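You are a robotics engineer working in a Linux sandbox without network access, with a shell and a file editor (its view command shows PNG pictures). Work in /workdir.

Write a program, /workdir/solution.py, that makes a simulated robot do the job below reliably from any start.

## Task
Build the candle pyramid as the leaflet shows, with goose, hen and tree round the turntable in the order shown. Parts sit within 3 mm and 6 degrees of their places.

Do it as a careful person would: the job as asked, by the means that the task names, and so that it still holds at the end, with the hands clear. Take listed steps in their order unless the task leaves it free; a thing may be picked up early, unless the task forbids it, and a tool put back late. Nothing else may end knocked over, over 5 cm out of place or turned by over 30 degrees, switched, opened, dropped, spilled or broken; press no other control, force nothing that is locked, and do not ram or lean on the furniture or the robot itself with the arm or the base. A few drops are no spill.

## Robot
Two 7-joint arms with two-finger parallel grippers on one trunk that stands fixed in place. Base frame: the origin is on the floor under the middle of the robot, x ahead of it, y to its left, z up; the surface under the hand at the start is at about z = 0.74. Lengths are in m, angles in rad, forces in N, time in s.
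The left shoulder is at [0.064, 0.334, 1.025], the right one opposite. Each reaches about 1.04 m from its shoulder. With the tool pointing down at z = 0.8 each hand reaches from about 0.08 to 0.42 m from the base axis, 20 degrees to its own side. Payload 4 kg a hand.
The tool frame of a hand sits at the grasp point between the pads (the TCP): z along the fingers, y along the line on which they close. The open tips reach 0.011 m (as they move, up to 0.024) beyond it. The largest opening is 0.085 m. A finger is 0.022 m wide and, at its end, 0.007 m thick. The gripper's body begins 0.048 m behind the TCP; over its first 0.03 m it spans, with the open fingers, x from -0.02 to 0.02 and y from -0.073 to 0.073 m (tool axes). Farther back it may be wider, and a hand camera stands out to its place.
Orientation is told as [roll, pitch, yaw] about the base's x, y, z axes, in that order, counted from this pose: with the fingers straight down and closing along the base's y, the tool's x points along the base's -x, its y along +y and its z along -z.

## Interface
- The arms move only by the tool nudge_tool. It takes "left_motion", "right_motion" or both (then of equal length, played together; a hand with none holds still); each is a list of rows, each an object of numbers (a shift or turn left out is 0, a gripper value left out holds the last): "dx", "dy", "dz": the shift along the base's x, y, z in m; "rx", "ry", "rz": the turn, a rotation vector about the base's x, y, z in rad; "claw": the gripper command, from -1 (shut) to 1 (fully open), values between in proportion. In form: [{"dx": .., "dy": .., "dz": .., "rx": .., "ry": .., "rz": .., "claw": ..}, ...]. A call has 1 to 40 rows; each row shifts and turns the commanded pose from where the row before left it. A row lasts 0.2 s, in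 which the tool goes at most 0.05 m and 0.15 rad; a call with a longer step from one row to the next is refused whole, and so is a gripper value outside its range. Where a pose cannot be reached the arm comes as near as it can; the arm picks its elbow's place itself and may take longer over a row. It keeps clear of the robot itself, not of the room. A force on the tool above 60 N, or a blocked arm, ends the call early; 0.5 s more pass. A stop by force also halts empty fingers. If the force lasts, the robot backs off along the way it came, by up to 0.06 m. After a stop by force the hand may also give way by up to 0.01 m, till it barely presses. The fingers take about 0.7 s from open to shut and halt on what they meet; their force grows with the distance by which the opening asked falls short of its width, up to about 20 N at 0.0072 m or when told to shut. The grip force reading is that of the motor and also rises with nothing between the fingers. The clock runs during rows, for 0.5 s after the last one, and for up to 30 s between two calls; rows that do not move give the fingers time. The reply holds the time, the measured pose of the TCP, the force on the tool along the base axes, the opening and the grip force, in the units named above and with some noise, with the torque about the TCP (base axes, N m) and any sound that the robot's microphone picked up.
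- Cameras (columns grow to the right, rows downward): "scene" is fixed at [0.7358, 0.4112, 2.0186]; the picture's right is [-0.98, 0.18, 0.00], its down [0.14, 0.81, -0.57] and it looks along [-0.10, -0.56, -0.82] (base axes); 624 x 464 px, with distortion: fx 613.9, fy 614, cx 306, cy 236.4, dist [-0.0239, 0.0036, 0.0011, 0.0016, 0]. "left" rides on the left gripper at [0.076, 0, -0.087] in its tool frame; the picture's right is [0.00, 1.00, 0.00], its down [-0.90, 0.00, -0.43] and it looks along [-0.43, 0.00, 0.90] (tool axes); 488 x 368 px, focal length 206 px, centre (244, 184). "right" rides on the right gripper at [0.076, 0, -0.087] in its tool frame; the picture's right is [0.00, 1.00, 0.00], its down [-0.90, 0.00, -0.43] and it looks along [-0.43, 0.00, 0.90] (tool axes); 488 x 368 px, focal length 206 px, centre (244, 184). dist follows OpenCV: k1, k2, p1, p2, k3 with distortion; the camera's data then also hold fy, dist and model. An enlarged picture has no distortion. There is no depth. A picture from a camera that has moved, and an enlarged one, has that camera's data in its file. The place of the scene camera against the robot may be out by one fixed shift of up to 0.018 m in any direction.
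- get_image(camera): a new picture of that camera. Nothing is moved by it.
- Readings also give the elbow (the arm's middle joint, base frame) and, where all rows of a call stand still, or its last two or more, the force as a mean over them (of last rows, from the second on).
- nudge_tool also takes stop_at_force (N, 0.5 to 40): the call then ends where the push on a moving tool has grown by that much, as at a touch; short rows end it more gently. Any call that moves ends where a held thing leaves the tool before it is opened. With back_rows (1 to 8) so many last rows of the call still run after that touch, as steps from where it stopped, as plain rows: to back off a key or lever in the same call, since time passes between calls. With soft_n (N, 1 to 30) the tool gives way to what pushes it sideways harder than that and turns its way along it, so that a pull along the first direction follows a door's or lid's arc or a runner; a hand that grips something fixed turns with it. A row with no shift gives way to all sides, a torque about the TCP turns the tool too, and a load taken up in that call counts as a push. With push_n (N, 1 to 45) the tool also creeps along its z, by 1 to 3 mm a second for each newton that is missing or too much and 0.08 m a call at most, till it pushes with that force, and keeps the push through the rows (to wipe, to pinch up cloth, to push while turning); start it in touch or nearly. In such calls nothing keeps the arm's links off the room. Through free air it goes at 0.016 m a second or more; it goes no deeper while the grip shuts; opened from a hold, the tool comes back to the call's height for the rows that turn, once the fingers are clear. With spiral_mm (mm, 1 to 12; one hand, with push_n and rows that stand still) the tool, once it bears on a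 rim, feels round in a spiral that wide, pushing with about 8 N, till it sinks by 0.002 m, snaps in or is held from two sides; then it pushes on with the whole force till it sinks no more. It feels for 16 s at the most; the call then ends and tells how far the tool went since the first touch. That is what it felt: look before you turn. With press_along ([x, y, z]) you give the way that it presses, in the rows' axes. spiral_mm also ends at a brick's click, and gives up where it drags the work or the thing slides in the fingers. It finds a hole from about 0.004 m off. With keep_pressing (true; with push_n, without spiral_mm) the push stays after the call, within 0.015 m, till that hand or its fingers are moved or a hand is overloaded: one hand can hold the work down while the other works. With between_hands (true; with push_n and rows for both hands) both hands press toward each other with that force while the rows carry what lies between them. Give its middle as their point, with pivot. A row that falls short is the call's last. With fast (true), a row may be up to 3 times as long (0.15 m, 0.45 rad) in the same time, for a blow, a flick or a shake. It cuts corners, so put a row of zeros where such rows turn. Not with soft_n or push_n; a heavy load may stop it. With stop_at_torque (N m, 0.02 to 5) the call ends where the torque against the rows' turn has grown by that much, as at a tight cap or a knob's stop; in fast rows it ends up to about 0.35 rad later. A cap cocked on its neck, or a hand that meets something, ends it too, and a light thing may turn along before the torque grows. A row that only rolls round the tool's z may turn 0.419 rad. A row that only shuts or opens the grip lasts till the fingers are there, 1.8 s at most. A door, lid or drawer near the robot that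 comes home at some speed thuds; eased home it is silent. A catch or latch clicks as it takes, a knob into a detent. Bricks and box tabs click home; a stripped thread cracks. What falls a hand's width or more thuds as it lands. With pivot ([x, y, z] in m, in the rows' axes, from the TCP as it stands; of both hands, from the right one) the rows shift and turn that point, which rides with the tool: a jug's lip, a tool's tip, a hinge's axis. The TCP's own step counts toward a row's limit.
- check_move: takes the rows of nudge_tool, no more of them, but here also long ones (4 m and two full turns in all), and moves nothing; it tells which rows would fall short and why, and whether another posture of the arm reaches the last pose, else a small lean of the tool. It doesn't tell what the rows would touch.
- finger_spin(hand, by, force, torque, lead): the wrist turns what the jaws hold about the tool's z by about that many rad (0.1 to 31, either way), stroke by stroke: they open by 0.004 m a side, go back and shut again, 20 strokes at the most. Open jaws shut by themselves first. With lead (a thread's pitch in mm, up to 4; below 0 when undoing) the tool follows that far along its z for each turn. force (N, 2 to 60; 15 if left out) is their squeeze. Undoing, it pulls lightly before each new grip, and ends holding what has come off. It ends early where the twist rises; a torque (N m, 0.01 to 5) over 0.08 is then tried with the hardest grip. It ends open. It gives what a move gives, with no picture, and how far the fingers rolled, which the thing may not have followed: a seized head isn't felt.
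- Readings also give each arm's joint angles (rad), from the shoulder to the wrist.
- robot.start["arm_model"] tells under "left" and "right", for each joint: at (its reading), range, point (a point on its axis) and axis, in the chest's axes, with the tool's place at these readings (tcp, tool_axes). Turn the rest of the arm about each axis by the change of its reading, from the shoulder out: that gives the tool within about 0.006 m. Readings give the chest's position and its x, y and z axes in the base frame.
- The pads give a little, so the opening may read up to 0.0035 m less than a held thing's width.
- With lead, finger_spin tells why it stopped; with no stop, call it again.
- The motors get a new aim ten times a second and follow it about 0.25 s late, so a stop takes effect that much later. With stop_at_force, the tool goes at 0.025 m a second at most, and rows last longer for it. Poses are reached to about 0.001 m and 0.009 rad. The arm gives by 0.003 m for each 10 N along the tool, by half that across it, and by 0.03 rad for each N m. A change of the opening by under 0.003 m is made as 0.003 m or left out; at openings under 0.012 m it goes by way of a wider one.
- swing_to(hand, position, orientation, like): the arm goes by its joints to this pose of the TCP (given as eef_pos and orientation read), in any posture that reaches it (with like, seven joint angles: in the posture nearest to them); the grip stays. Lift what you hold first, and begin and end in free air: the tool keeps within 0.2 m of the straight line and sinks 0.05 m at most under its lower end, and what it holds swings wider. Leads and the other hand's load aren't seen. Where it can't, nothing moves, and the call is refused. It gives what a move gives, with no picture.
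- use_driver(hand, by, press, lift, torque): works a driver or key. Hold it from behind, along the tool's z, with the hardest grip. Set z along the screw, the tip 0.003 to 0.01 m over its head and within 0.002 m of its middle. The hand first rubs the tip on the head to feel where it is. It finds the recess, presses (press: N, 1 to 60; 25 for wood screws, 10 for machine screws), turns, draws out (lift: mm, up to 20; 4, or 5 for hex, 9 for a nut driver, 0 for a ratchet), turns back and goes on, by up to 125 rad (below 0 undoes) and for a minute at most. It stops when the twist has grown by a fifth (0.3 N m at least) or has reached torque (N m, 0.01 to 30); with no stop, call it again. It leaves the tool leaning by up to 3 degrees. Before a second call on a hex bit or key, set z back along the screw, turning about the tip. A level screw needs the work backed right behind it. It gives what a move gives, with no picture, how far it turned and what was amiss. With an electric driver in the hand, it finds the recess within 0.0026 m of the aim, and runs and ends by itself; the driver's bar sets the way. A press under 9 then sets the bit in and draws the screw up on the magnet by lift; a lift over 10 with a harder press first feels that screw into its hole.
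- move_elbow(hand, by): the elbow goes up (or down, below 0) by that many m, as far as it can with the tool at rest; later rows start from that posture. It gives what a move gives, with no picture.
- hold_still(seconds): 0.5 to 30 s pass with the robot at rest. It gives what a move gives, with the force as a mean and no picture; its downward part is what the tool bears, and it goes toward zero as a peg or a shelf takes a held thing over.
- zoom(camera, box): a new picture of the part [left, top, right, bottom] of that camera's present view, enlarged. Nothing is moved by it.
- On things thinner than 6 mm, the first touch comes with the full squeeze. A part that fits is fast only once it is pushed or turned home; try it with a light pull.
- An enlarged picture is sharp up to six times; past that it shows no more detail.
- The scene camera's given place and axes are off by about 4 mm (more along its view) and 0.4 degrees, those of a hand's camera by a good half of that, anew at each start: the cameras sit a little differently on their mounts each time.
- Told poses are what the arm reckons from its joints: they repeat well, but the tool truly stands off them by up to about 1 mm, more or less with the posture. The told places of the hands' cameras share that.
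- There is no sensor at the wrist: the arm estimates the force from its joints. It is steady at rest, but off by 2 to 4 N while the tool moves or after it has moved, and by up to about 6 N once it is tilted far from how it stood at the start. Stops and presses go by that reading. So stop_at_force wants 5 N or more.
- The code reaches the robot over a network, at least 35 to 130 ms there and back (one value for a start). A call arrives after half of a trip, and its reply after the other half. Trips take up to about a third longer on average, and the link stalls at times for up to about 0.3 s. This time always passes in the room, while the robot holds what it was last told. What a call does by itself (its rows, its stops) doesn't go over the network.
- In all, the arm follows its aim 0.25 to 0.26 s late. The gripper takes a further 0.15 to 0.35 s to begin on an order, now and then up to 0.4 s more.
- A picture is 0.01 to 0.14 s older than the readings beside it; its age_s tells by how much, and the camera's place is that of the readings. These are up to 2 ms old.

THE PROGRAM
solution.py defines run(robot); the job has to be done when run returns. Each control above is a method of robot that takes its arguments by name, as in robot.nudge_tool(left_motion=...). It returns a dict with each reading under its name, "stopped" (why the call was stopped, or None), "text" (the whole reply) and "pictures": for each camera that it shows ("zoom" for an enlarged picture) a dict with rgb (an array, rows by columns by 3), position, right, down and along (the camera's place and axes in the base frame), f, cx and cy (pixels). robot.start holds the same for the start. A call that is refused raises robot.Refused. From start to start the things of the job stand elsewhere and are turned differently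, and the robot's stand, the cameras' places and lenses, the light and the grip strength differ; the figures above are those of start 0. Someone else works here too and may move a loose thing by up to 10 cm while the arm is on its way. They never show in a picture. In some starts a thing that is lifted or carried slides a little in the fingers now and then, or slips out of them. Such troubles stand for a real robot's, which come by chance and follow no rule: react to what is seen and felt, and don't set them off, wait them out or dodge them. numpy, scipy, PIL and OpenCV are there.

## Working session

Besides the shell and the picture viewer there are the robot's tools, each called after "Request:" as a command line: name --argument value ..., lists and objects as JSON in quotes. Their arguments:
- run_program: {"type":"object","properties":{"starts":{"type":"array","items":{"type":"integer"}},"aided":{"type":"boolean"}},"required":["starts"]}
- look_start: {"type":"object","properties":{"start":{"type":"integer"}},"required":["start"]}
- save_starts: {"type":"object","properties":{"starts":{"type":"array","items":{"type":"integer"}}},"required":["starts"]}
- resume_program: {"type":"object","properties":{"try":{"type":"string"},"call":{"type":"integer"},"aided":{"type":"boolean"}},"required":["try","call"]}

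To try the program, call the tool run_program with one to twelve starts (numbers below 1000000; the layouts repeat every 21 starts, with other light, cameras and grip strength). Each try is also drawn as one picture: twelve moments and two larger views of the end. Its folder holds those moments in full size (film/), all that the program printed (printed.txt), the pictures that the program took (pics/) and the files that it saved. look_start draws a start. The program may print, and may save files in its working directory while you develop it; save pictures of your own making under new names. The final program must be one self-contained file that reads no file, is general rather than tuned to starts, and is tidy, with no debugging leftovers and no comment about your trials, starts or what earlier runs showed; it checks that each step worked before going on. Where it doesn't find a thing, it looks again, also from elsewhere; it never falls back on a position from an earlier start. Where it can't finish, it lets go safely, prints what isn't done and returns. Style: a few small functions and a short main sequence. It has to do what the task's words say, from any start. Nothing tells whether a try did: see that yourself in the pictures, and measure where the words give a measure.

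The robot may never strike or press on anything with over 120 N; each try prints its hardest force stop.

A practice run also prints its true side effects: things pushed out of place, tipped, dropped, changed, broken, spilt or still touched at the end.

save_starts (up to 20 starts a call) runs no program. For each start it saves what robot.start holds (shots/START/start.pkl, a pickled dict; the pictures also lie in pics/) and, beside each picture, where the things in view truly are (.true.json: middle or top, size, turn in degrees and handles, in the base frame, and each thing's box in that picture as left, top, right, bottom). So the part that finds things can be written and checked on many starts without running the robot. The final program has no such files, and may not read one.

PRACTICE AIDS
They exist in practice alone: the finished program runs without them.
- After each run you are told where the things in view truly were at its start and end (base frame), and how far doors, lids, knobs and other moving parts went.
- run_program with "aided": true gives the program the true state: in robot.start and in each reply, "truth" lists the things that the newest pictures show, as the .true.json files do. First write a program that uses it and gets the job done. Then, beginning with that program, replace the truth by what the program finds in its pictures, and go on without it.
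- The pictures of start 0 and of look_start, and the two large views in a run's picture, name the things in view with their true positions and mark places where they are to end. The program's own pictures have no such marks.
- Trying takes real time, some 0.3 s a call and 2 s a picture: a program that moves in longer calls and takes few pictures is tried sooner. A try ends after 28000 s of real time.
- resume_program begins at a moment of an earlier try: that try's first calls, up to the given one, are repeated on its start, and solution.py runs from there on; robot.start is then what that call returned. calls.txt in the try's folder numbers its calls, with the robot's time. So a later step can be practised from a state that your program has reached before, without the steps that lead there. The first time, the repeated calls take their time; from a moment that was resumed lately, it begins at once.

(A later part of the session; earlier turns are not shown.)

```bash
cd /workdir && cat src/k_task.py
```

```text
# ---------------------------------------------------------------- seats

FIGURES = ("goose", "hen", "tree")
STEPS = ("turntable",) + FIGURES + ("column", "yoke", "candle", "hub", "vane")
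ROTORS = {"turntable": 3, "hub": 6}     # how many times a full turn of each repeats its looks

# How far a part goes into (or over) what takes it, and how many turns about its z are as good.
FITS = {"turntable": (14, 24), "goose": (4, 1), "hen": (4, 1), "tree": (4, 24), "column": (12, 24), "yoke": (47, 3),
        "candle": (16, 24), "hub": (16, 24), "vane": (19, 1)}
VANE_SAG = pose((0.7 * MM, 0, 1.1 * MM), 3.4 * DEG * Y)     # a vane's own weight tips it within its hole's play

# Where the holders keep their parts: kind of holder, kinds of part, poses in the holder's frame.
SLOTS = {"stand": (("column", "candle"), pose(grid((-30, 30), (-55, 0, 55), [14.2]) * MM)),
         "rack": (("vane",), pose(grid([0], np.arange(-2.5, 3) * 55, [33.6]) * MM, -3.2 * DEG * X))}
SLOT_MIDDLE = 22 * MM                                       # how high over the table the holders' holes have their middle


class Seat:
    """A place for a part of some kind on another thing."""

    def __init__(self, kind, anchor, at, yaw=0):
        self.kind, self.anchor, self.local = kind, anchor, pose(np.multiply(at, MM), Z * yaw * DEG)
        self.depth, self.repeats = FITS[kind][0] * MM, FITS[kind][1]

    def poses(self):
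        return self.anchor.T @ self.local @ yawed(np.arange(self.repeats) * 2 * np.pi / self.repeats)

    def nearest(self, T, height=0.0):
        """The pose at this height over the seat that is turned most like T."""
        R = (inv(self.anchor.T @ self.local) @ T)[:3, :3]
        yaw, step = np.arctan2(R[1, 0] - R[0, 1], R[0, 0] + R[1, 1]), 2 * np.pi / self.repeats
        return self.anchor.T @ self.local @ pose(height * Z, Z * (yaw if self.repeats > 6 else step * round(yaw / step)))

    def error(self, T):
        """Shift and turn of a part at T from the seat, in the seat's axes."""
        return gap(np.eye(4), inv(self.nearest(T)) @ T)

    def rest(self, T):
        """Where a part that is put in at T comes to rest."""
        return self.nearest(T) @ (VANE_SAG if self.kind == "vane" else np.eye(4))

    def takes(self, thing, doubt=1.0):
        return within(gap(self.rest(thing.T), thing.T), 2.8 * doubt, 5 * doubt)

    def grips(self, thing):
        """Whether a part has gone in far enough to stay there."""
        error = self.error(thing.T)
        return within(error * [1, 1, 0, 1, 1, 1], 6, 20) and -0.005 < error[2] < 0.6 * min(self.depth, 0.012)


def within(step, mm, degrees):
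    return norm(step[:3]) < mm * MM and norm(step[3:]) < degrees * DEG


def all_of(rig, kind):
    return [thing for thing in rig.things if thing.kind == kind]


def kept_in(rig, holder):
    """The parts that stand in the slots of a stand or a rack."""
    slots = holder.T @ SLOTS[holder.kind][1] if holder.kind in SLOTS else []
    return [thing for thing in rig.things if any(norm((slot - thing.T)[:3, 3]) < 5 * MM for slot in slots)]


def free_seats(rig, kind):
    """The seats that the next part of this kind may take."""
    anchors = all_of(rig, "hub" if kind == "vane" else "turntable" if kind in FIGURES + ("hub",) else "base")
    if kind in FIGURES:
        rings = THIRDS
        for other in rig.things:
            if other.seat and other.kind in FIGURES:
                ahead = 120 * (FIGURES.index(kind) - FIGURES.index(other.kind))
                rings = [np.arctan2(*other.seat.local[1::-1, 3]) / DEG + ahead]
        places = [(polar(RING_CIRCLE, a, 22), a + 90) for a in rings]
    else:
        places = {"turntable": [(31 * Z, 0)], "yoke": [(148.5 * Z, 0)], "hub": [(148.3 * Z, 0)],
                  "column": [(polar(SOCKET_CIRCLE, a, 31.8), 0) for a in THIRDS],
                  "candle": [(polar(CUP_CIRCLE, a + 180, 32), 0) for a in THIRDS],
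                  "vane": [(polar(HOLE_CIRCLE, a, 28.1), a) for a in SIXTHS]}[kind]
    taken = [thing.seat.local[:3, 3] for thing in all_of(rig, kind) if thing.seat]
    return [Seat(kind, anchor, at, yaw) for anchor in anchors for at, yaw in places
            if (anchor.seat or anchor.kind == "base") and all(norm(at * MM - other) > MM for other in taken)]


def pyramid(rig):
    """The parts as they will stand when all is built."""
    built = types.SimpleNamespace(things=rig.things[:1])
    for kind in STEPS:
        while seats := free_seats(built, kind):
            built.things.append(Thing(kind, seats[0].poses()[0], seats[0]))
            if kind in FIGURES:
                break
    return built.things[1:]


# ---------------------------------------------------------------- measuring

LOOSE = np.repeat([3 * MM, 4 * DEG], 3)
# How far what takes a part may be from where it is believed to be: three shifts (mm) and three turns (degrees).
PLAY = {name: np.array(spread) * np.repeat([MM, DEG], 3) for name, spread in (
    ("base", (2, 2, 1, 0.2, 0.2, 1)), ("turntable", (1.5, 1.5, 1, 0.5, 0.5, 6)),
    ("shaft", (0.4, 0.4, 0.5, 0.1, 0.1, 0.1)), ("hub", (2, 2, 1, 2, 2, 6)))}


def outline(thing, grow=1.25):
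    middle = thing.shape.middle
    return apply(thing.T, middle + grow * (thing.shape.corners - middle))


def locate(rig, thing, views, spread=LOOSE):
    """Fit a thing afresh, from farther off too in case it has shifted; returns whether the pictures show it."""
    others, best, middle = [t for t in rig.things if t is not thing], None, pose(thing.shape.middle)
    for count, size in enumerate((0, 1, 2, 1, 3, 2) * 3):
        trial = Thing(thing.kind, best.T if count % 2 else thing.T)
        if size:
            shake(trial, views, others, size * spread)
        fit([trial], views, [spread], others)
        trial.score = trial.match - 0.02 * bool(count) - 6 * norm(gap(thing.T @ middle, trial.T @ middle)[:3])
        best = trial if not best or trial.score > best.score else best
        if best.match > 0.78 - 0.02 * count:
            break
    rig.note("locate", best, views, count, gap(thing.T, best.T))
    if seen := best.match > max(DOUBT, SURE - 0.1 - 0.04 * thing.failures):
        rig.place(thing, best.T)
    thing.match = best.match
    return seen


def follow_spin(rig, rotor, views, anyhow=False):
    """Find how far the turntable or the hub has spun, by the rims of its holes and what stands in them."""
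    edges, span = [rotor.shape.rims[:, :6]], 180 / (1 if anyhow else ROTORS[rotor.kind])
    angles = np.arange(-span, span, 1.0) * DEG
    for rider in [t for t in rig.riders(rotor) if t.kind not in ROTORS]:
        T, sharp = inv(rotor.T) @ rider.T, rider.shape.edges[rider.shape.edges[:, 12] > 0][::8]
        edges.append(np.c_[apply(T, sharp[:, :3]), sharp[:, 3:6] @ T[:3, :3].T])
    votes = np.zeros(len(angles))
    for view in views:
        seen = Thing(rotor.kind, rotor.T)
        fit([seen], [view], [PLAY[rotor.kind] * [1, 1, 1, 1, 1, 0.001]], [t for t in rig.things if t is not rotor])
        votes += edge_votes(view, seen.T @ yawed(angles), np.vstack(edges), 1.6)
    if votes.max() > 1.15 * votes[abs(angles) < 3.5 * DEG].max():
        rig.note("spun", rotor, angles[votes.argmax()] / DEG, votes.max() / votes[abs(angles) < 3.5 * DEG].max())
        rig.place(rotor, rotor.T @ yawed(angles[votes.argmax()]))


def measure(rig, thing, seat, afresh=False):
    """Fit a part and its anchor (which, afresh, may have spun) in the same pictures; returns the part's error."""
    anchor, points = seat.anchor, np.vstack([outline(thing), seat.nearest(thing.T)[:3, 3] + 0.05 * BALL])
    views = rig.pictures(thing, points, rig.arms)
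    if anchor.kind == "turntable":
        rig.place(anchor, anchor.seat.nearest(anchor.T))
    if anchor.kind in ROTORS and thing.kind not in ROTORS:
        (follow_rotor if afresh else follow_spin)(rig, anchor, views)
        locate(rig, anchor, views, PLAY[anchor.kind])
    if not locate(rig, thing, views):
        raise Trouble(f"the {thing.kind} is not seen where it should be")
    trials = [Thing(t.kind, t.T) for t in (thing, anchor)]
    others = [t for t in rig.things if t not in (thing, anchor)]
    fit(trials, views, [LOOSE, PLAY["shaft" if thing.kind == "hub" else anchor.kind]], others, 2.5 * MM)
    rig.note("measure", *trials, views, gap(anchor.T, trials[1].T))
    if trials[1].mismatch > 1 - DOUBT:
        raise Trouble(f"the {anchor.kind} is not seen where it should be")
    for t, trial in zip((thing, anchor), trials):
        rig.place(t, trial.T)
    rig.note("error", thing, seat.error(thing.T))
    return seat.error(thing.T)


def near_seat(thing, seat):
    """Points and normals on a part and its anchor round the joint between them."""
    joint = seat.nearest(thing.T, seat.depth / 2)[:3, 3]
    rows = []
    for t in (thing, seat.anchor):
        skin = np.c_[apply(t.T, t.shape.skin[:, :3]), t.shape.skin[:, 3:6] @ t.T[:3, :3].T]
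        skin = skin[norm(skin[:, :3] - joint) < max(0.035, 0.6 * thing.shape.radius)]
        rows.append(skin[::len(skin) // 60 + 1])
    return np.hsplit(np.vstack(rows), 2)


def watch(rig, worker, postures, seat):
    """Bring the other arm's camera to where it will see a part over its seat, from another side than the worker's."""
    arm, tool = rig.other(worker), worker.forward(postures[:1])[0][0]
    part = Thing(worker.held.kind, pose(seat.depth * seat.anchor.T[:3, 2]) @ tool @ worker.grip)
    points, normals = near_seat(part, seat)
    middle, things = points.mean(0), [part] + [t for t in rig.things if t is not worker.held]
    sight, body = unit((tool @ HAND_CAMERA)[:3, 3] - middle), body_of([worker], postures[0])
    taken = np.vstack([worker.cloud(q) for q in postures])

    def cost(eye):
        way = unit(eye - middle)
        seen = in_sight(eye, points[normals @ way > 0.1], things, body).mean()
        return 4 * (1 - seen) + 3 * (way @ sight) ** 2 + 3 * norm(eye - middle) + way[2] ** 2

    ways = bearing(*grid(range(0, 360, 20), (22, 38, 55)).T)
    eyes = [(distance, way) for distance in (0.27, 0.36, 0.48, 0.65, 0.85) for way in ways]
    tools = np.array([viewpoints(middle, *eye) for eye in eyes])
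    costs = arm.postures(tools.reshape(-1, 4, 4))[1].min(1).reshape(len(eyes), -1)
    costs = np.array([cost(middle + distance * way) if np.isfinite(c).any() else np.inf
                      for (distance, way), c in zip(eyes, costs)])
    costs += 0.6 * min(3, rig.setbacks) * CHANCE.random(len(costs))
    camera = arm.T @ HAND_CAMERA
    x, y, z = apply(inv(camera), middle[None])[0]
    framed = abs(x) < 0.8 * z and -0.65 * z < y < 0.15 * z
    if not framed or cost(camera[:3, 3]) > costs.min() + 1.2 or rig.in_the_way(arm, taken):
        rig.travel(arm, tools.reshape(-1, 4, 4), np.repeat(costs, tools.shape[1]), taken)


# ---------------------------------------------------------------- handling the parts

def lift_of(thing):
    """How a part is first moved: out of a socket along its axis, else straight up."""
    return 0.035 * (thing.T[:3, 2] if thing.T[2, 2] > np.cos(6 * DEG) else Z)


def in_place(rig, thing, arms):
    """Look at a thing before it is gripped; False if it has shifted so far that the grasp needs planning anew."""
    before = thing.T
    if not locate(rig, thing, rig.pictures(thing, outline(thing, 1.5), arms)):
        if not rig.holder():
            rig.forget(thing)
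        raise Trouble(f"the {thing.kind} is not where it was")
    return within(gap(before, thing.T), 4, 6)


def close_on(rig, arm, thing, width, tool):
    """From a stand-off, move in to a grasp (given in the part's frame) and shut the fingers on the right width."""
    goal = thing.T @ tool
    stopped = (rig.slide(arm, *backed(goal, (0.8, 0.45)))
               or rig.slide(arm, goal, pace=0.005, stop_at_force=10) or rig.slide(arm, opening=0))
    rig.note("closed", stopped, arm.opening, width)
    arm.width = width
    if stopped or not -min(4.5 * MM, 0.6 * width) < arm.opening - width < 2.5 * MM:
        let_go(rig, arm)
        raise Trouble(f"the {arm.side} hand did not get its hold on the {thing.kind}")
    arm.held, arm.grip = thing, inv(arm.T) @ thing.T


def let_go(rig, arm):
    arm.held = None
    rig.slide(arm, opening=max(arm.width + GRIP_PLAY, arm.opening + 4 * MM))
    rig.slide(arm, *backed(arm.aim, [0.3]), pace=0.01)
    rig.slide(arm, *backed(arm.aim, [0.7]))


def release(rig, arm, seat):
    """Leave a part in its seat, and count it as placed unless the pictures show otherwise."""
    thing = arm.held
    let_go(rig, arm)
    thing.seat, thing.T = seat, seat.rest(thing.T)
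    measure(rig, thing, seat)
    if not seat.takes(thing):
        thing.seat, thing.failures = None, thing.failures + 1


def stayed(rig, arm, holder, carried):
    """Whether the pictures show a holder where it stood, rather than carried along with the part drawn from it."""
    views = rig.pictures(arm.held, arm.held.T[:3, 3] - 0.03 * Z + 0.07 * BALL, [arm])
    trials = [Thing(holder.kind, T) for T in (holder.T, carried @ holder.T)]
    for trial in trials:
        fit([trial], views, [LOOSE], [t for t in rig.things if t is not holder])
    rig.note("stayed", *trials, views)
    return trials[0].match >= trials[1].match


def lift(rig, arm):
    """Raise a part that was just gripped; one in a holder is first set upright, so that it does not bind in its hole."""
    thing, start = arm.held, arm.aim
    holder = next((t for t in rig.things if thing in kept_in(rig, t)), None)
    way = [pose(lift_of(thing)) @ start]
    if holder:
        pivot = thing.T[:3, 3] + (holder.T[2, 3] + SLOT_MIDDLE - thing.T[2, 3]) * thing.T[:3, 2]
        way = pose(pivot + np.outer((0, 0.035), Z), np.cross(thing.T[:3, 2], Z)) @ pose(-pivot) @ start
    if rig.slide(arm, *way, pace=0.005, stop_at_force=20) or holder and not stayed(rig, arm, holder, arm.aim @ inv(start)):
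        rig.slide(arm, start, pace=0.005, stop_at_force=8)
        let_go(rig, arm)
        raise Trouble(f"the {thing.kind} would not come free")


def pick(rig, arm, thing, width, tool, postures):
    """Take a part up. One that sits well in a seat is left; a vane stuck in the hub would lift it, and is pressed home."""
    tool, rig.part = inv(thing.T) @ tool, thing
    rig.slide(arm, opening=width + GRIP_PLAY)
    rig.go(arm, postures[1], postures[::2])
    if not in_place(rig, thing, [arm]):
        return
    if seat := next((seat for seat in free_seats(rig, thing.kind) if seat.grips(thing)), None):
        measure(rig, thing, seat)
        if seat.takes(thing):
            thing.seat = seat
            return
    close_on(rig, arm, thing, width, tool)
    if seat and thing.kind == "vane":
        rig.slide(arm, seat.nearest(thing.T) @ inv(arm.grip), pace=0.002, stop_at_force=10)
        release(rig, arm, seat)
    else:
        lift(rig, arm)


def hand_over(rig, giver, width, tool):
    taker, thing = rig.other(giver), giver.held
    giving, taking = rig.meeting(giver, tool, width)
    rig.slide(taker, opening=width + GRIP_PLAY)
    rig.go(giver, giving)
    rig.go(taker, taking[1], meeting=True)
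< truncated lines 307-368 >
...rig, rotor, arc, *min(options, key=lambda option: option[0])[1:])
    return None


def spin(rig, rotor, arc, arm, width, tool, start, way):
    """Take the turntable or the hub by its middle and turn it along an arc."""
    rig.slide(arm, opening=width + GRIP_PLAY)
    rig.go(arm, start, way, swept=[apply(T @ t.T, t.shape.skin[:, :3]) for T in arc for t in rig.riders(rotor)])
    close_on(rig, arm, rotor, width, tool)
    before, held, arm.held = rotor.T, arm.aim, None
    rig.slide(arm, *(arc[1:] @ held), pace=0.012)
    rig.place(rotor, before @ yawed(gap(held, arm.aim)[5]))
    let_go(rig, arm)
    views = rig.pictures(rotor, rotor.T[:3, 3] + 0.12 * BALL, [arm])
    follow_rotor(rig, rotor, views)
    rig.note("spin", rotor, views, gap(before, rotor.T))


def prongs():
    """Poses of a half-open hand whose tips skim the table near a pull's origin (it goes along -x), and their costs."""
    beyond, aside, tilt, roll = grid(np.arange(-0.04, 0.09, 0.006), np.arange(-3, 4) * 0.02,
                                     np.arange(15, 60, 10) * DEG, (0, np.pi)).T
    tips = pose(np.c_[beyond, aside, 3.5 * MM + 0.011 * np.sin(tilt)], -np.outer(tilt, Y))
    tools = tips @ pose(axes=TOOL_DOWN) @ yawed(roll) @ pose(-finger_tip(RAKE + GRIP_PLAY) * Z)
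    return tools, 30 * abs(beyond - 0.02) + 100 * abs(aside) + tilt


def raking(rig, part):
    """The action that draws a lying part over the table towards an arm, for when no grasp of it is in reach; or None."""
    skin, opening, options = apply(part.T, part.shape.skin[:, :3]), RAKE + GRIP_PLAY, []
    if part.T[2, 2] > 0.8 and part.kind != "yoke" or skin[:, 2].min() > rig.table.height + 6 * MM:
        return None
    middle, space, own = np.r_[skin.mean(0)[:2], rig.table.height], Space(rig.table.height, rig.clouds([part])), Space(-1, [skin])
    (poses, costs), (points, radii) = prongs(), hand_points(whole_mm(opening))
    tips = grid([0], np.array([-1, 1]) * (opening / 2 + 3.5 * MM), [finger_tip(opening) - 5 * MM])
    for arm, veer, length in itertools.product(rig.arms, np.arange(-60, 61, 20) * DEG, (0.13, 0.08)):
        heading = pose(middle) @ yawed(np.arctan2(*(middle - arm.shoulder)[1::-1]) + veer)
        pull, tools = -length * heading[:3, 0], heading @ poses
        if space.tree.query(skin[::5] + np.linspace(0.2, 0.85, 5)[:, None, None] * pull)[0].min() > 4 * MM:
            gaps = own.tree.query(apply(tools, tips) - np.array([0, 0.02, 0.03])[:, None, None, None] * heading[:3, 0])[0]
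            hooks = (gaps[0].min(-1) > 0.011) & (gaps[1:].min((0, 2)) < 0.004)
            hooks[hooks] = own.clearance(apply(tools[hooks], points), radii, 0.005) > 4 * MM
            extra = rig.setbacks * CHANCE.random(len(costs)) - 30 * length * np.cos(veer)
            access = Access(arm, space, tools[None], [RAKE], pull, np.where(hooks, costs + extra, np.inf))
            if access.cheapest() is not None:
                options.append((access.cost.min(), functools.partial(push, rig, arm, part, opening, pull, access)))
    return min(options, key=lambda option: option[0], default=(0, None))[1]


def pokes(skin, way, count=300):
    """Random poses of the shut hand from which its tip, moved along a way, strikes these points of a part squarely."""
    own, turns = Space(-1, [skin]), Rotation.random(4 * count, CHANCE).as_matrix()
    turns = turns[turns[:, 2, 2] < -0.15][:count]
    tips = CHANCE.choice(skin, len(turns)) - np.outer(CHANCE.uniform(0.01, 0.03, len(turns)), way)
    tools = pose(tips, axes=turns) @ pose((3 * MM - finger_tip(0)) * Z)
    points, radii = (v[hand_points(0)[0][:, 2] > -0.03] for v in hand_points(0))
    return tools[own.clearance(apply(backed(tools[:, None], (0, 0.2, 0.5)), points), radii, 0.004).min(1) > 2.5 * MM]


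def shoving(rig, part, clouds=None):
    """The action that shoves a part out of a tight spot (among other things than now, if given), or None."""
    skin, space = apply(part.T, part.shape.skin[:, :3]), Space(rig.table.height, clouds or rig.clouds([part]))
    middle, upper, options = skin.mean(0), skin[skin[:, 2] > skin[:, 2].min() + 4 * MM][::4], []
    outlines, offsets = cKDTree(space.tree.data[::5, :2]), (middle - space.tree.data) * [1, 1, 0]
    outward = unit(offsets[np.argsort(norm(offsets))[:8000]].mean(0))
    for way in polar(1, np.arange(0, 360, 24) + 24 * CHANCE.random()):
        tools = pokes(skin, way)
        tips = tools[:, :3, 3] + finger_tip(0) * tools[:, :3, 2]
        costs = 40 * abs(np.cross(tips - middle, way)[:, 2]) + 60 * (tips - middle)[:, 2]
        for arm, length in itertools.product(rig.arms, (0.045, 0.075)):
            shifts = np.outer(np.arange(0.005, length - 0.01, 0.005), way)
            jams = (space.tree.query(upper + shifts[:, None], distance_upper_bound=2 * MM)[0] < 1).sum(1) > 2
            room = np.minimum(outlines.query((upper + shifts[-1])[:, :2])[0], 0.03).mean()
            extra = 6 * jams.mean() - 100 * room - 40 * length * (way @ outward + 0.3) + CHANCE.random()
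            if rig.table.margin(upper + 2 * shifts[-1]).min() > 0.04:
                access = Access(arm, space, tools[None], [-GRIP_PLAY], length * way, costs + extra)
                if access.cheapest() is not None:
                    options.append((access.cost.min(), functools.partial(push, rig, arm, part, 0, length * way, access)))
    return min(options, key=lambda option: option[0], default=(0, None))[1]


def push(rig, arm, part, opening, shift, access):
    """Lower the fingers behind a part, move it along and go back; where it has got to has then to be seen."""
    _, tool, postures = access.best(0)
    rig.slide(arm, opening=opening)
    rig.go(arm, postures[1], postures[::2])
    if not rig.slide(arm, tool, pace=0.005, stop_at_force=8):
        rig.slide(arm, pose(shift) @ tool, pace=0.005, stop_at_force=8)
        rig.slide(arm, tool, pace=0.01)
    rig.note("pushed", part, shift, tool[:3, 2])
    part.T = pose(0.5 * shift) @ part.T
    rig.forget(part)
    rig.slide(arm, *backed(tool, [1]), pace=0.01)


def resting_places(rig, arm, space):
    """Poses in which a held part could lie on the table (its usual ways up first), and what each counts against it."""
    thing, base, leaflet = arm.held, *rig.things[:2]
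    cells = rig.table.cells(arm.shoulder, 0.9, 0.03, [0])
    room = np.minimum(cKDTree(space.tree.data[::5, :2]).query(cells[:, :2])[0], rig.table.margin(cells) - 0.04)
    costs = (30 * np.maximum(0.04 + thing.shape.radius - room, 0) + 3 * (apply(inv(leaflet.T), cells)[:, 0] > 0)
             + norm(cells - base.T[:3, 3]) + min(3, rig.setbacks) * CHANCE.random(len(cells)))
    best, ups = np.argsort(costs)[:60], unit(np.vstack([RESTS[thing.kind], -arm.grip[2, :3], thing.T[2, :3]]))
    rests = pose(turn=unit(np.cross(ups, Z)) * np.arccos(ups[:, 2:])) @ pose(-thing.shape.middle)
    rests[:, 2, 3] += 3 * MM - apply(rests, thing.shape.hull)[..., 2].min(1)
    poses = pose(cells[best])[:, None, None] @ yawed(np.arange(0, 360, 30) * DEG)[:, None] @ rests
    costs = costs[best, None, None] + 2 * (np.arange(len(ups)) >= len(ups) - 2)
    load = apply(poses, probes_of(thing.kind)[0][0][:60])
    room = np.minimum(space.tree.query(load, distance_upper_bound=0.03)[0], rig.table.margin(load) - 0.02).min(-1)
    return poses[room > 0.012], (costs + 60 * np.maximum(0.03 - room, 0))[room > 0.012]


def set_down(rig, arm):
    """Lay what an arm holds on a free patch of the table that the growing pyramid will not hem in."""
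    thing, coming = arm.held, [apply(t.T, t.shape.skin[:, :3]) for t in pyramid(rig)]
    space = Space(rig.table.height, rig.clouds([thing]) + coming)
    poses, costs = resting_places(rig, arm, space)
    access = Access(arm, space, (poses @ inv(arm.grip))[None], [arm.width], 0.04 * Z, costs)
    if access.cheapest() is None:
        raise Trouble(f"no place was found to lay the {thing.kind} down")
    _, tool, postures = access.best(0)
    rig.go(arm, postures[2], postures[:2])
    rig.slide(arm, pose(-3 * MM * Z) @ tool, pace=0.005, stop_at_force=6)
    thing.failures, thing.cramped = thing.failures + 1, False
    let_go(rig, arm)


# ---------------------------------------------------------------- planning a part's way

def handicap(rig, thing):
    """What it counts against taking a part now that it has failed before or that others lie on it."""
    others = Space(-1, [np.zeros((1, 3))] + rig.clouds([t for t in rig.things if t is thing or t.kind not in FITS or t.seat]))
    lifted = apply(pose(np.outer((0.2, 0.5, 1), lift_of(thing))) @ thing.T, thing.shape.skin[:, :3])
    return 0.7 * thing.failures + 6 * (others.clearance(lifted, limit=0.003).min() < 1.5 * MM)


def fetch(rig, parts, clouds=None):
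    """The action that picks one of these parts up in any way at all (among other things than now, if given), or None."""
    (tools, widths, costs, turns), options = grasps_of(parts[0].kind, True), []
    for part, arm in itertools.product(parts, rig.arms):
        noise = 0.5 * min(3, max(rig.setbacks, part.failures)) * CHANCE.random(len(costs))
        access = Access(arm, Space(rig.table.height, clouds or rig.clouds([part])), part.T @ turns @ tools[:, None], widths,
                        lift_of(part), (costs + noise)[:, None] + handicap(rig, part))
        if (k := access.cheapest()) is not None:
            options.append((access.cost[k].min(), functools.partial(pick, rig, arm, part, widths[k], *access.best(k)[1:])))
    rig.note("plan", parts[0].kind, min([100 + o[0] for o in options], default=999), "any", None, widths[:1], 0)
    return min(options, key=lambda option: option[0], default=(0, None))[1]


def recover(rig, parts):
    """The action that gets one of these parts out of an awkward place, or None."""
    return fetch(rig, parts) or next(filter(None, (raking(rig, part) for part in parts)), None)


def freeing(rig, part):
    """The action that frees a part which no hand gets at: shoving it, or first picking up a neighbour; or None."""
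    middle = apply(part.T, part.shape.middle[None])
    gaps = {t: norm(apply(t.T, t.shape.skin[:, :3]) - middle).min() for t in rig.things if t.kind in FITS and not t.seat}
    blockers = sorted((t for t in gaps if t is not part and gaps[t] < 0.1), key=gaps.get, reverse=True)

    def way_without(things):
        clouds = rig.clouds([part] + things)
        return fetch(rig, [part], clouds) or shoving(rig, part, clouds)

    if (action := way_without([])) or not blockers or not way_without(blockers):
        return action
    for thing in blockers[:-1]:
        if way_without([t for t in blockers if t is not thing]):
            blockers.remove(thing)
    return next(filter(None, (fetch(rig, [thing]) for thing in blockers[::-1])), None)


def hemmed_in(rig, part):
    """Whether no hand will get at a loose part, with reach to spare, once the pyramid has grown as far as its step."""
    if part.cramped is None:
        early = STEPS[:STEPS.index(part.kind) + (part.kind == "vane")]
        things = [t for t in rig.things if t.kind not in early and t.kind != part.kind]
        things += [t for t in pyramid(rig) if t.kind in early]
        away = pose(0.012 * unit(part.T[:3, 3] * [1, 1, 0]))
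        grown = [apply(away @ t.T, t.shape.skin[:, :3] + 5 * MM * bool(t.seat) * t.shape.skin[:, 3:6]) for t in things]
        part.cramped = bool(early) and not fetch(rig, [Thing(part.kind, away @ part.T)], grown)
    return part.cramped


def plan(rig, kind):
    """The next action on the cheapest way of bringing a part of this kind to a free seat, or None."""
    holder, seats = rig.holder(), free_seats(rig, kind)
    parts = [holder.held] if holder else [thing for thing in all_of(rig, kind) if not thing.seat]
    if not seats or not parts:
        return None
    tools, widths, costs, turns = grasps_of(kind)
    failures = min(3, max(rig.setbacks, *(part.failures for part in parts)))
    costs = costs + 0.5 * failures * CHANCE.random(len(costs))
    rooms = np.full(len(tools), GRIP_ROOM)
    if holder:
        tools, widths = np.vstack([tools, [inv(holder.grip)]]), np.r_[widths, holder.width]
        costs, rooms = np.r_[costs, 0], np.r_[rooms, GRIP_ROOM / 2]
    anchor, places = seats[0].anchor, np.vstack([seat.poses() for seat in seats])
    carried = [part for part in parts if holder or norm(gap(anchor.T, part.T)[:2]) < 0.12]
    spins = np.r_[0, np.arange(-180, 180, 20) + 10 * CHANCE.random() + 5] * DEG
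    spins = spins[:len(spins) if anchor.kind in ROTORS and kind != "hub" else 1]

    @functools.cache
    def space(*without, angle=0.0):
        turning = [anchor] + rig.riders(anchor)
        turned = [apply(about(anchor.T, angle) @ t.T, t.shape.skin[:, :3]) for t in turning]
        return Space(rig.table.height, rig.clouds(list(without) + turning) + turned)

    @functools.cache
    def first(arm):
        if holder:
            return Holding(len(tools))
        return Choice([Access(arm, space(part), part.T @ turns @ tools[:, None], widths, lift_of(part), handicap(rig, part))
                       for part in parts])

    @functools.cache
    def last(arm, count):
        return Choice([Access(arm, space(*carried, angle=a), about(anchor.T, a) @ places @ tools[:, None], widths,
                              anchor.T[:3, 2] * (seats[0].depth + HOVER), bool(a) * (SPIN_COST + 0.25 * abs(a)), rooms)
                       for a in spins[:count]])

    exchange, best = functools.cache(lambda: Exchange(tools, widths, turns)), (np.inf,)
    for count in sorted({1, len(spins)}):
        for passes, arm in itertools.product(range(3 if failures else 2), [holder] if holder else rig.arms):
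            end, extra = rig.other(arm) if passes % 2 else arm, passes * PASS_COST
            if best[0] > extra + (count > 1) * (np.inf if holder and np.isfinite(best[0]) else SPIN_COST):
                cost, chain = cheapest_chain(first(arm), last(end, count), costs, exchange() if passes else None, passes)
                best = min(best, (cost + extra, arm, last(end, count), chain), key=lambda b: b[0])
    if np.isinf(best[0]):
        if holder:
            return functools.partial(set_down, rig, holder)
        return recover(rig, parts) or next(filter(None, (freeing(rig, part) for part in parts if part.failures)), None)
    cost, arm, ending, chain = best
    turn, index, *goal = ending.best(chain[-1])
    rig.note("plan", kind, cost, arm.side, chain, widths[chain], spins[turn] / DEG)
    if turn:
        return spinning(rig, anchor, spins[turn]) or holder and functools.partial(set_down, rig, holder)
    if not holder:
        n, _, *start = first(arm).best(chain[0])
        return functools.partial(pick, rig, arm, parts[n], widths[chain[0]], *start)
    if len(chain) > 1:
        taker = exchange().takers[chain[1], exchange().cost[chain[0], chain[1]].argmin()]
        return functools.partial(hand_over, rig, arm, widths[chain[1]], taker)
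    return functools.partial(put, rig, arm, seats[index // seats[0].repeats], *goal)
```

```bash
cd /workdir && sed -n 300,372p src/k_task.py; sed -n 204,240p src/f_find.py; grep -n "Refused" src/*.py
```

```text
def hand_over(rig, giver, width, tool):
    taker, thing = rig.other(giver), giver.held
    giving, taking = rig.meeting(giver, tool, width)
    rig.slide(taker, opening=width + GRIP_PLAY)
    rig.go(giver, giving)
    rig.go(taker, taking[1], meeting=True)
    if in_place(rig, thing, rig.arms):
        close_on(rig, taker, thing, width, tool)
        let_go(rig, giver)


def insert(rig, arm, seat):
    """Line a held part up by the pictures and lower it home; if it catches, try a little to either side."""
    thing, height = arm.held, seat.depth
    over = lambda z: seat.nearest(thing.T, z) @ inv(arm.grip)
    unseen = unit((rig.other(arm).T @ HAND_CAMERA - thing.T)[:3, 3] * [1, 1, 0])
    for aside in pose(np.outer((0, 0, 1.5, -1.5), unseen * MM)):
        for _ in range(3):
            rig.slide(arm, over(height + 3 * MM), pace=0.005, stop_at_force=8)
            measure(rig, thing, seat)
            rig.note("aim", seat.error(arm.aim @ arm.grip))
            if within(seat.error(arm.aim @ arm.grip) * [1, 1, 0, 1, 1, 1], 0.6, 1.5):
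                break
        way = [aside @ over(height + 1.5 * MM), aside @ over(height - 3 * MM), over(-0.5 * MM)]
        rig.slide(arm, *way, pace=0.002, stop_at_force=6)
        rig.note("down", bool(getattr(rig.robot, "last", {}).get("stopped")), seat.error(thing.T))
        if (height := min(measure(rig, thing, seat)[2], seat.depth)) < 2.2 * MM:
            return
    raise Trouble(f"the {thing.kind} would not go in")


def put(rig, arm, seat, tool, postures):
    """Bring a held part to its seat, unless it proves to sit so far askew in the hand that a new plan is needed."""
    thing = arm.held
    watch(rig, arm, postures, seat)
    rig.go(arm, postures[2])
    watch(rig, arm, postures, seat)
    measure(rig, thing, seat, afresh=True)
    try:
        if within(gap(tool, seat.nearest(thing.T) @ inv(arm.grip)), 4, 6):
            insert(rig, arm, seat)
    finally:
        if arm.held and seat.grips(thing):
            release(rig, arm, seat)
        elif arm.held and (rise := seat.depth + HOVER - seat.error(thing.T)[2]) > 0.01:
            rig.slide(arm, pose(rise * seat.anchor.T[:3, 2]) @ arm.aim, pace=0.01)


def spinning(rig, rotor, angle):
    """The action that turns the turntable or the hub by this angle, or by as much of it as an arm can; or None."""
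    tools, widths, costs, turns = grasps_of(rotor.kind)
    tools, riders = rotor.T @ turns @ tools[:, None], rig.riders(rotor)
    near = rig.clouds([t for t in rig.things if t in riders + [rotor] or norm(gap(rotor.T, t.T)[:2]) > 0.1])
    for part in np.unique(np.minimum(abs(angle), np.array([25, 45, 65, 100]) * DEG))[::-1]:
        arc = about(rotor.T, np.linspace(0, np.sign(angle) * part, int(part / (12 * DEG)) + 2))
        space = Space(rig.table.height, rig.clouds([rotor]) + [apply(inv(T), c) for T in arc[1:] for c in near])
        options = []
        for arm in [arm for arm in rig.arms if not arm.held]:
            ends = arm.postures((arc[-1] @ tools).reshape(-1, 4, 4))[1].min(1).reshape(tools.shape[:2])
            access = Access(arm, space, tools, widths, 0.003 * Z, ends + costs[:, None])
            while (k := access.cheapest()) is not None:
                m, tool, postures = access.best(k)
                if (way := arm.sweep(postures[0], np.vstack([arc @ tool, backed(arc[-1] @ tool, [1])]))) is not None:
                    options.append((access.cost[k, m], arm, widths[k], inv(rotor.T) @ tool, postures[1], way))
                    break
                access.cost[k, m] = np.inf
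        if options:
            return functools.partial(spin, rig, rotor, arc, *min(options, key=lambda option: option[0])[1:])
    return None


def spin(rig, rotor, arc, arm, width, tool, start, way):
        return np.maximum(votes, least).sum(0) / ((votes != 0).sum(0) + 0.3 * len(self.views) ** 0.5)

    def score(self, kind, poses, count=None):
        """How well each pose of a kind fills out a patch of its colours, with none to spare (1 at best)."""
        sums = np.zeros((2, 2, len(poses)))
        for k in range(len(self.views)):
            i, ways = self.in_view(k, kind, poses)
            for outer, (points, colours, weights) in enumerate(probes_of(kind) if len(i) else ()):
                votes = self.read(k, poses[i], points[:count], colours[:count])
                weights = weights[ways, :count] * (votes != 0)
                sums[outer][:, i] += (weights * (np.maximum(votes, 0) if outer else votes)).mean(1), weights.mean(1)
        inside, outside = sums[:, 0] / (sums[:, 1] + [[0.06 * len(self.views) ** 0.5], [0.01]])
        return inside - 0.7 * outside


class KeenEvidence(Evidence):
    """Evidence that also heeds unexplained edges, and so tells wood that lies on wood."""

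    def __init__(self, views, things, table):
        super().__init__(views, things, table)
        self.ridges = {k: ridges_of(view, things, table) for k, view in enumerate(views) if view.enlarged}

    def at(self, points, colour, least=-1):
        total, count = 0, 1
        for k, ridges in self.ridges.items():
            near = cv2.dilate(np.uint8(ridges.max(-1)), np.ones((7, 7), np.uint8))[..., None]
            votes = self.read(k, np.eye(4)[None], points, colour)[0]
            pixels = self.lenses(k, np.eye(4)) @ np.c_[points, np.ones(len(points))].T
            total, count = total + self.look_up(k, near, *pixels, 0) * (votes > -0.1) * (votes != 0), count + (votes != 0)
        return np.maximum(super().at(points, colour, least), 0.6 * total / count)

    def score(self, kind, poses, count=None):
        sums = np.zeros((2, len(poses)))
        for k, ridges in self.ridges.items():
            i, ways = self.in_view(k, kind, poses)
            lenses, rows = self.lenses(k, poses[i]), outlines_of(kind)[ways].transpose(0, 2, 1)
            points, runs = lenses[..., :3] @ rows[:, :3] + lenses[..., 3:], lenses[..., :3] @ rows[:, 3:]
src/j_rig.py:29:        except self.robot.Refused as refusal:
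```

```bash
cd /workdir && cat src/j_rig.py
```

```text
# ---------------------------------------------------------------- moving and looking

SHORT = "it fell short"


class Trouble(Exception):
    """A step did not go as planned."""


class Refusal(Trouble):
    """The robot would not make a move, or not all of it."""


class Rig:
    """The robot, and the things known to be round it."""

    def __init__(self, robot):
        self.robot, self.table, self.things = robot, Table(), []
        self.headroom, self.leads, self.part, self.setbacks = 0.0, [], None, 0
        self.arms = [Arm(robot.start, side) for side in ("left", "right")]
        self.scene = Camera("scene", 12 * MM, 0.5 * DEG)
        self.lenses = {name: dict(picture) for name, picture in robot.start["pictures"].items()}

    def call(self, control, **arguments):
        try:
            reply = getattr(self.robot, control)(**arguments)
        except self.robot.Refused as refusal:
            raise Refusal(f"{control} was refused: {refusal}") from None
        for arm in self.arms:
            if f"{arm.side}_eef_pos" in reply:
                arm.read(reply)
        for arm in self.arms:
            if (thing := arm.held) and (arm.opening < SHUT or "left the tool" in (reply.get("stopped") or "")):
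                arm.aim = arm.T
                arm.read(self.robot.nudge_tool(**{f"{arm.side}_motion": [{"claw": -1}]}))
                if arm.opening < SHUT:
                    arm.held = None
                    if not self.other(arm).held:
                        self.forget(thing)
                        raise Trouble(f"the {thing.kind} slipped out of the {arm.side} hand")
        return reply

    def forget(self, thing):
        """Give up the belief in a thing's pose, and in what stood on it; its place is where to look first."""
        for rider in self.riders(thing):
            self.forget(rider)
        self.things.remove(thing)
        self.leads.append(np.r_[thing.T[:2, 3], self.table.height + 0.02])

    def riders(self, anchor):
        return [thing for thing in self.things if thing.seat and thing.seat.anchor is anchor]

    def place(self, thing, T):
        """Believe a thing to be at T, with all that stands on it."""
        for rider in self.riders(thing):
            self.place(rider, T @ inv(thing.T) @ rider.T)
        thing.T = T
        for arm in self.arms:
            if arm.held is thing:
                arm.grip = inv(arm.T) @ T

    def holder(self):
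        return next((arm for arm in self.arms if arm.held), None)

    def other(self, arm):
        return self.arms[arm is self.arms[0]]

    def clouds(self, without=()):
        return [apply(t.T, t.shape.skin[:, :3]) for t in self.things if t not in without]

    def body(self, arm, space=None):
        """The arm as it is now, in this space or else among everything as it is now."""
        space = space or Space(self.table.height + self.headroom, self.clouds([arm.held]) + [self.other(arm).cloud()])
        if arm.held:
            return Body(arm, space, load=apply(arm.grip, arm.held.shape.skin[:, :3]), table=self.table)
        return Body(arm, space)

    def swing(self, arm, path):
        for start, goal in zip([arm.q] + path, path):
            self.stride(arm, start, goal)

    def stride(self, arm, start, goal):
        """Go from one posture to another, in swings that the robot accepts and that keep the tool near a straight line."""
        tools = arm.forward(np.linspace(start, goal, 21))[0]
        way, T = tools[:, :3, 3], tools[-1]
        angles = Rotation.from_matrix(T[:3, :3] @ TOOL_DOWN).as_euler("xyz")
        try:
            if norm(way - np.linspace(way[0], way[-1], 21)).max() > 0.15 or way[:, 2].min() < way[[0, -1], 2].min() - 0.03:
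                raise Refusal("the way bends too much")
            stopped = self.call("swing_to", hand=arm.side, position=T[:3, 3].tolist(), orientation=angles.tolist(),
                                like=goal.tolist())["stopped"]
            arm.aim = arm.T if stopped else T
        except Refusal:
            self.note("refused")
            if abs(goal - start).max() > 0.25:
                self.stride(arm, start, (start + goal) / 2)
                return self.stride(arm, (start + goal) / 2, goal)
            if (stopped := self.slide(arm, T, pace=0.02)) == SHORT:
                raise
        if stopped:
            raise Trouble(f"the {arm.side} arm was stopped on its way: {stopped}")

    def slide(self, arm, *goals, opening=None, pace=0.03, **options):
        """Move the tool through these poses in straight lines; returns why it was stopped, if it was."""
        rows, poses = [], (arm.aim,) + goals
        for start, goal in zip(poses, goals):
            step = gap(start, goal)
            count = int(max(norm(step[:3]) / pace, norm(step[3:]) / (4 * pace))) + 1
            rows += [dict(zip(("dx", "dy", "dz", "rx", "ry", "rz"), (step / count).tolist())) for _ in range(count)]
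        if opening is not None:
            rows = rows or [{}]
            rows[0]["claw"] = float(np.clip(2 * opening / FULL_OPENING - 1, -1, 1))
        for first in range(0, len(rows), 40):
            stopped = self.call("nudge_tool", **{f"{arm.side}_motion": rows[first:first + 40]}, **options)["stopped"]
            if stopped:
                break
        if not stopped and norm(gap(arm.T, poses[-1])[:3]) > 5 * MM:
            stopped = SHORT
        arm.aim = arm.T if stopped else poses[-1]
        return stopped

    def frame(self, arm):
        """The whole view that a hand's camera (or, with no arm, the scene's) has now, without its picture."""
        camera = arm.camera if arm else self.scene
        view = View(self.lenses[camera.name], camera)
        view.told = arm.T @ HAND_CAMERA if arm else view.told
        return view

    def snap(self, arm, points=None):
        """A picture from a hand's camera or the scene's, enlarged to frame these points."""
        whole = self.frame(arm)
        low, high = np.zeros(2), whole.size.astype(float)
        if points is not None:
            pixels = np.clip(whole.project(points)[0], 0, whole.size)
            half = whole.size / 2 * np.clip((np.ptp(pixels, axis=0) / whole.size).max(), 1 / 6, 1)
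            middle = np.clip((pixels.min(0) + pixels.max(0)) / 2, half, whole.size - half)
            low, high = middle - half, middle + half
        reply = self.call("zoom", camera=whole.camera.name, box=np.r_[low, high].round(1).tolist())
        return View(reply["pictures"]["zoom"], whole.camera, body_of(self.arms), points is not None)

    def pictures(self, thing, points, arms):
        """Pictures of these points by the scene's camera and those arms' that have some of a thing in sight."""
        marks, views = apply(thing.T, probes_of(thing.kind)[0][0][:40]), []
        for arm in (*arms, None):
            whole, others = self.frame(arm), [t for t in self.things if t is not thing]
            seen = whole.shows(whole.project(marks)[0]) & in_sight(whole.T[:3, 3], marks, others, body_of(self.arms))
            views += [self.snap(arm, points)] if seen.mean() > 0.15 else []
        return views

    def evidence(self, views):
        return Evidence(views, self.things, self.table)

    def note(self, *_):
        pass

    def in_the_way(self, arm, cloud, room=ARMS_ROOM):
        return self.body(arm, Space(-1, [cloud])).gap(arm.q[None], room + MM)[0] < room

    def go(self, arm, goal, onward=(), meeting=False, swept=()):
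        """Swing an arm to a posture; unless they meet, the other makes way for that, the onward ones and swept clouds."""
        other, taken = self.other(arm), np.vstack([arm.cloud(q) for q in (goal, *onward)] + list(swept))
        path = None if not meeting and self.in_the_way(other, taken) else self.body(arm).path(arm.q, goal)
        if not path and not meeting:
            self.park(other, taken)
            path = not self.in_the_way(other, taken, ARMS_ROOM / 3) and self.body(arm).path(arm.q, goal)
        if not path:
            raise Trouble(f"no way was found for the {arm.side} arm")
        self.swing(arm, path)

    def hiding(self, arm, q):
        """What share of the workplace an arm hides from the scene's camera in each of these postures."""
        eye, along = (np.array(self.lenses["scene"][key]) for key in ("position", "along"))
        middle = self.things[0].T[:3, 3] if self.things else eye + along * (TABLE - eye[2]) / along[2]
        marks = [polar(radius, np.arange(0, 360, 36), z) for radius, z in ((0.08, 0), (0.08, 0.2), (0.25, 0), (0.45, 0))]
        return crossing(eye, middle + np.vstack(marks), *arm.balls(q)[:2]).any(2).mean(1)

    def travel(self, arm, tools, costs=0.0, taken=None, shyness=0.0):
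        """Take the tool to the best of these poses that is clear of the taken space; False if it can get to none."""
        body = self.body(arm)
        q, cost = arm.postures(tools)
        cost = cost + np.reshape(costs, (-1, 1)) + 0.4 * abs(q - arm.q).max(-1)
        order = np.argsort(cost, axis=None)[:min(2400, np.isfinite(cost).sum())]
        if shyness:
            order = order[np.argsort(cost.flat[order] + shyness * self.hiding(arm, q.reshape(-1, 7)[order]))]
        kept = self.body(arm, Space(-1, [self.other(arm).cloud() if taken is None else taken]))
        tries = 0
        for batch in np.array_split(order, len(order) // 24 + 1) if len(order) else ():
            goals, ok = arm.follow(q.reshape(-1, 7)[batch], tools[batch // q.shape[1]])
            ok &= (body.room(goals) > TRAVEL_ROOM) & (kept.gap(goals, ARMS_ROOM + MM) > ARMS_ROOM)
            if ok.any():
                with contextlib.suppress(Refusal):
                    if path := body.path(arm.q, goals[ok][0]):
                        self.swing(arm, path)
                        return True
                if (tries := tries + 1) > 3:
                    break
        return False

    def park(self, arm, taken=None):
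        """Take an arm to where it hides little from the scene's camera: back and up, or with a load over the table."""
        places = arm.shoulder + polar(0.36, np.sign(arm.shoulder[1]) * np.arange(-40, 101, 20), 0.1)
        if arm.held:
            places = self.table.cells(arm.shoulder, 0.9, 0.1, [0.2])
            places = places[self.table.margin(places) > 0.1]
        turns = pose(turn=np.outer((0, -0.6), Y))[:, None] @ yawed(np.arange(0, 360, 30) * DEG)
        tools = pose(places[:, None, None], axes=turns[..., :3, :3] @ TOOL_DOWN).reshape(-1, 4, 4)
        eye, along = (np.array(self.lenses["scene"][key]) for key in ("position", "along"))
        ways = unit((self.things[0].T[:3, 3] - eye) if self.things else along)
        aside = np.arccos(unit(tools[:, :3, 3] - 0.15 * tools[:, :3, 2] - eye) @ ways)
        self.travel(arm, tools, 8 * np.maximum(0.55 - aside, 0), taken, shyness=12)

    def meeting(self, giver, tool, width):
        """Postures in which the giver holds its part out and the other hand stands off a grasp of it."""
        taker = self.other(giver)
        places = self.table.cells(giver.shoulder, 0.95, 0.02, np.arange(0.1, 0.37, 0.02))
        odds = (0.001 + np.clip(self.table.margin(places), 0, 0.14)) ** 2 * (1e-6 + (norm(places - taker.shoulder) < 0.95))
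        places = CHANCE.choice(places, 6000, p=odds / odds.sum())
        parts = pose(places, axes=Rotation.random(len(places), CHANCE).as_matrix())
        tools = [parts @ inv(giver.grip), parts @ tool]
        options = [arm.postures(T) for arm, T in zip((giver, taker), tools)]
        costs = [cost + 0.2 * abs(q - arm.q).max(-1) for arm, (q, cost) in zip((giver, taker), options)]
        total = costs[0].min(1) + costs[1].min(1) + 4 * (places[:, 2] - self.table.height)
        total += 20 * np.maximum(0.14 - self.table.margin(places), 0)
        space = Space(self.table.height, self.clouds([giver.held]))
        load = apply(giver.grip, giver.held.shape.skin[:, :3])
        bodies = Body(giver, space, load=load), Body(taker, space, width + GRIP_PLAY)
        for i in np.argsort(total)[:min(300, np.isfinite(total).sum())]:
            found = [arm.follow(q[i, cost[i].argmin()], backed(T[i], (0, 1)))
                     for arm, (q, _), cost, T in zip((giver, taker), options, costs, tools)]
            if all(ok.all() and body.room(q).min() > TRAVEL_ROOM for body, (q, ok) in zip(bodies, found)):
                (a, radii), (b, _) = (arm.balls(q[:1])[:2] for arm, (q, _) in zip((giver, taker), found))
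                if (norm(a[0, :18, None] - b[0]) - radii[:18, None] - radii).min() > 0.03:
                    return found[0][0][0], found[1][0]
        raise Trouble(f"no place was found to pass the {giver.held.kind} from hand to hand")


def viewpoints(target, distance, ways, raised=15):
    """Tool poses whose camera sees the target from these directions, a little above the picture's middle."""
    ways = unit(np.atleast_2d(ways))
    across = unit(np.cross(Z, ways) + 1e-6 * Y)
    eyes = pose(target + distance * ways, axes=np.stack([across, np.cross(across, ways), -ways], -1))
    rolls = yawed(np.arange(0, 360, 30) * DEG) @ pose(turn=-raised * DEG * X) @ inv(HAND_CAMERA)
    return (eyes[:, None] @ rolls).reshape(-1, 4, 4)


def bearing(azimuth, elevation):
    return polar(np.cos(np.multiply(elevation, DEG)), azimuth, np.sin(np.multiply(elevation, DEG)))
```

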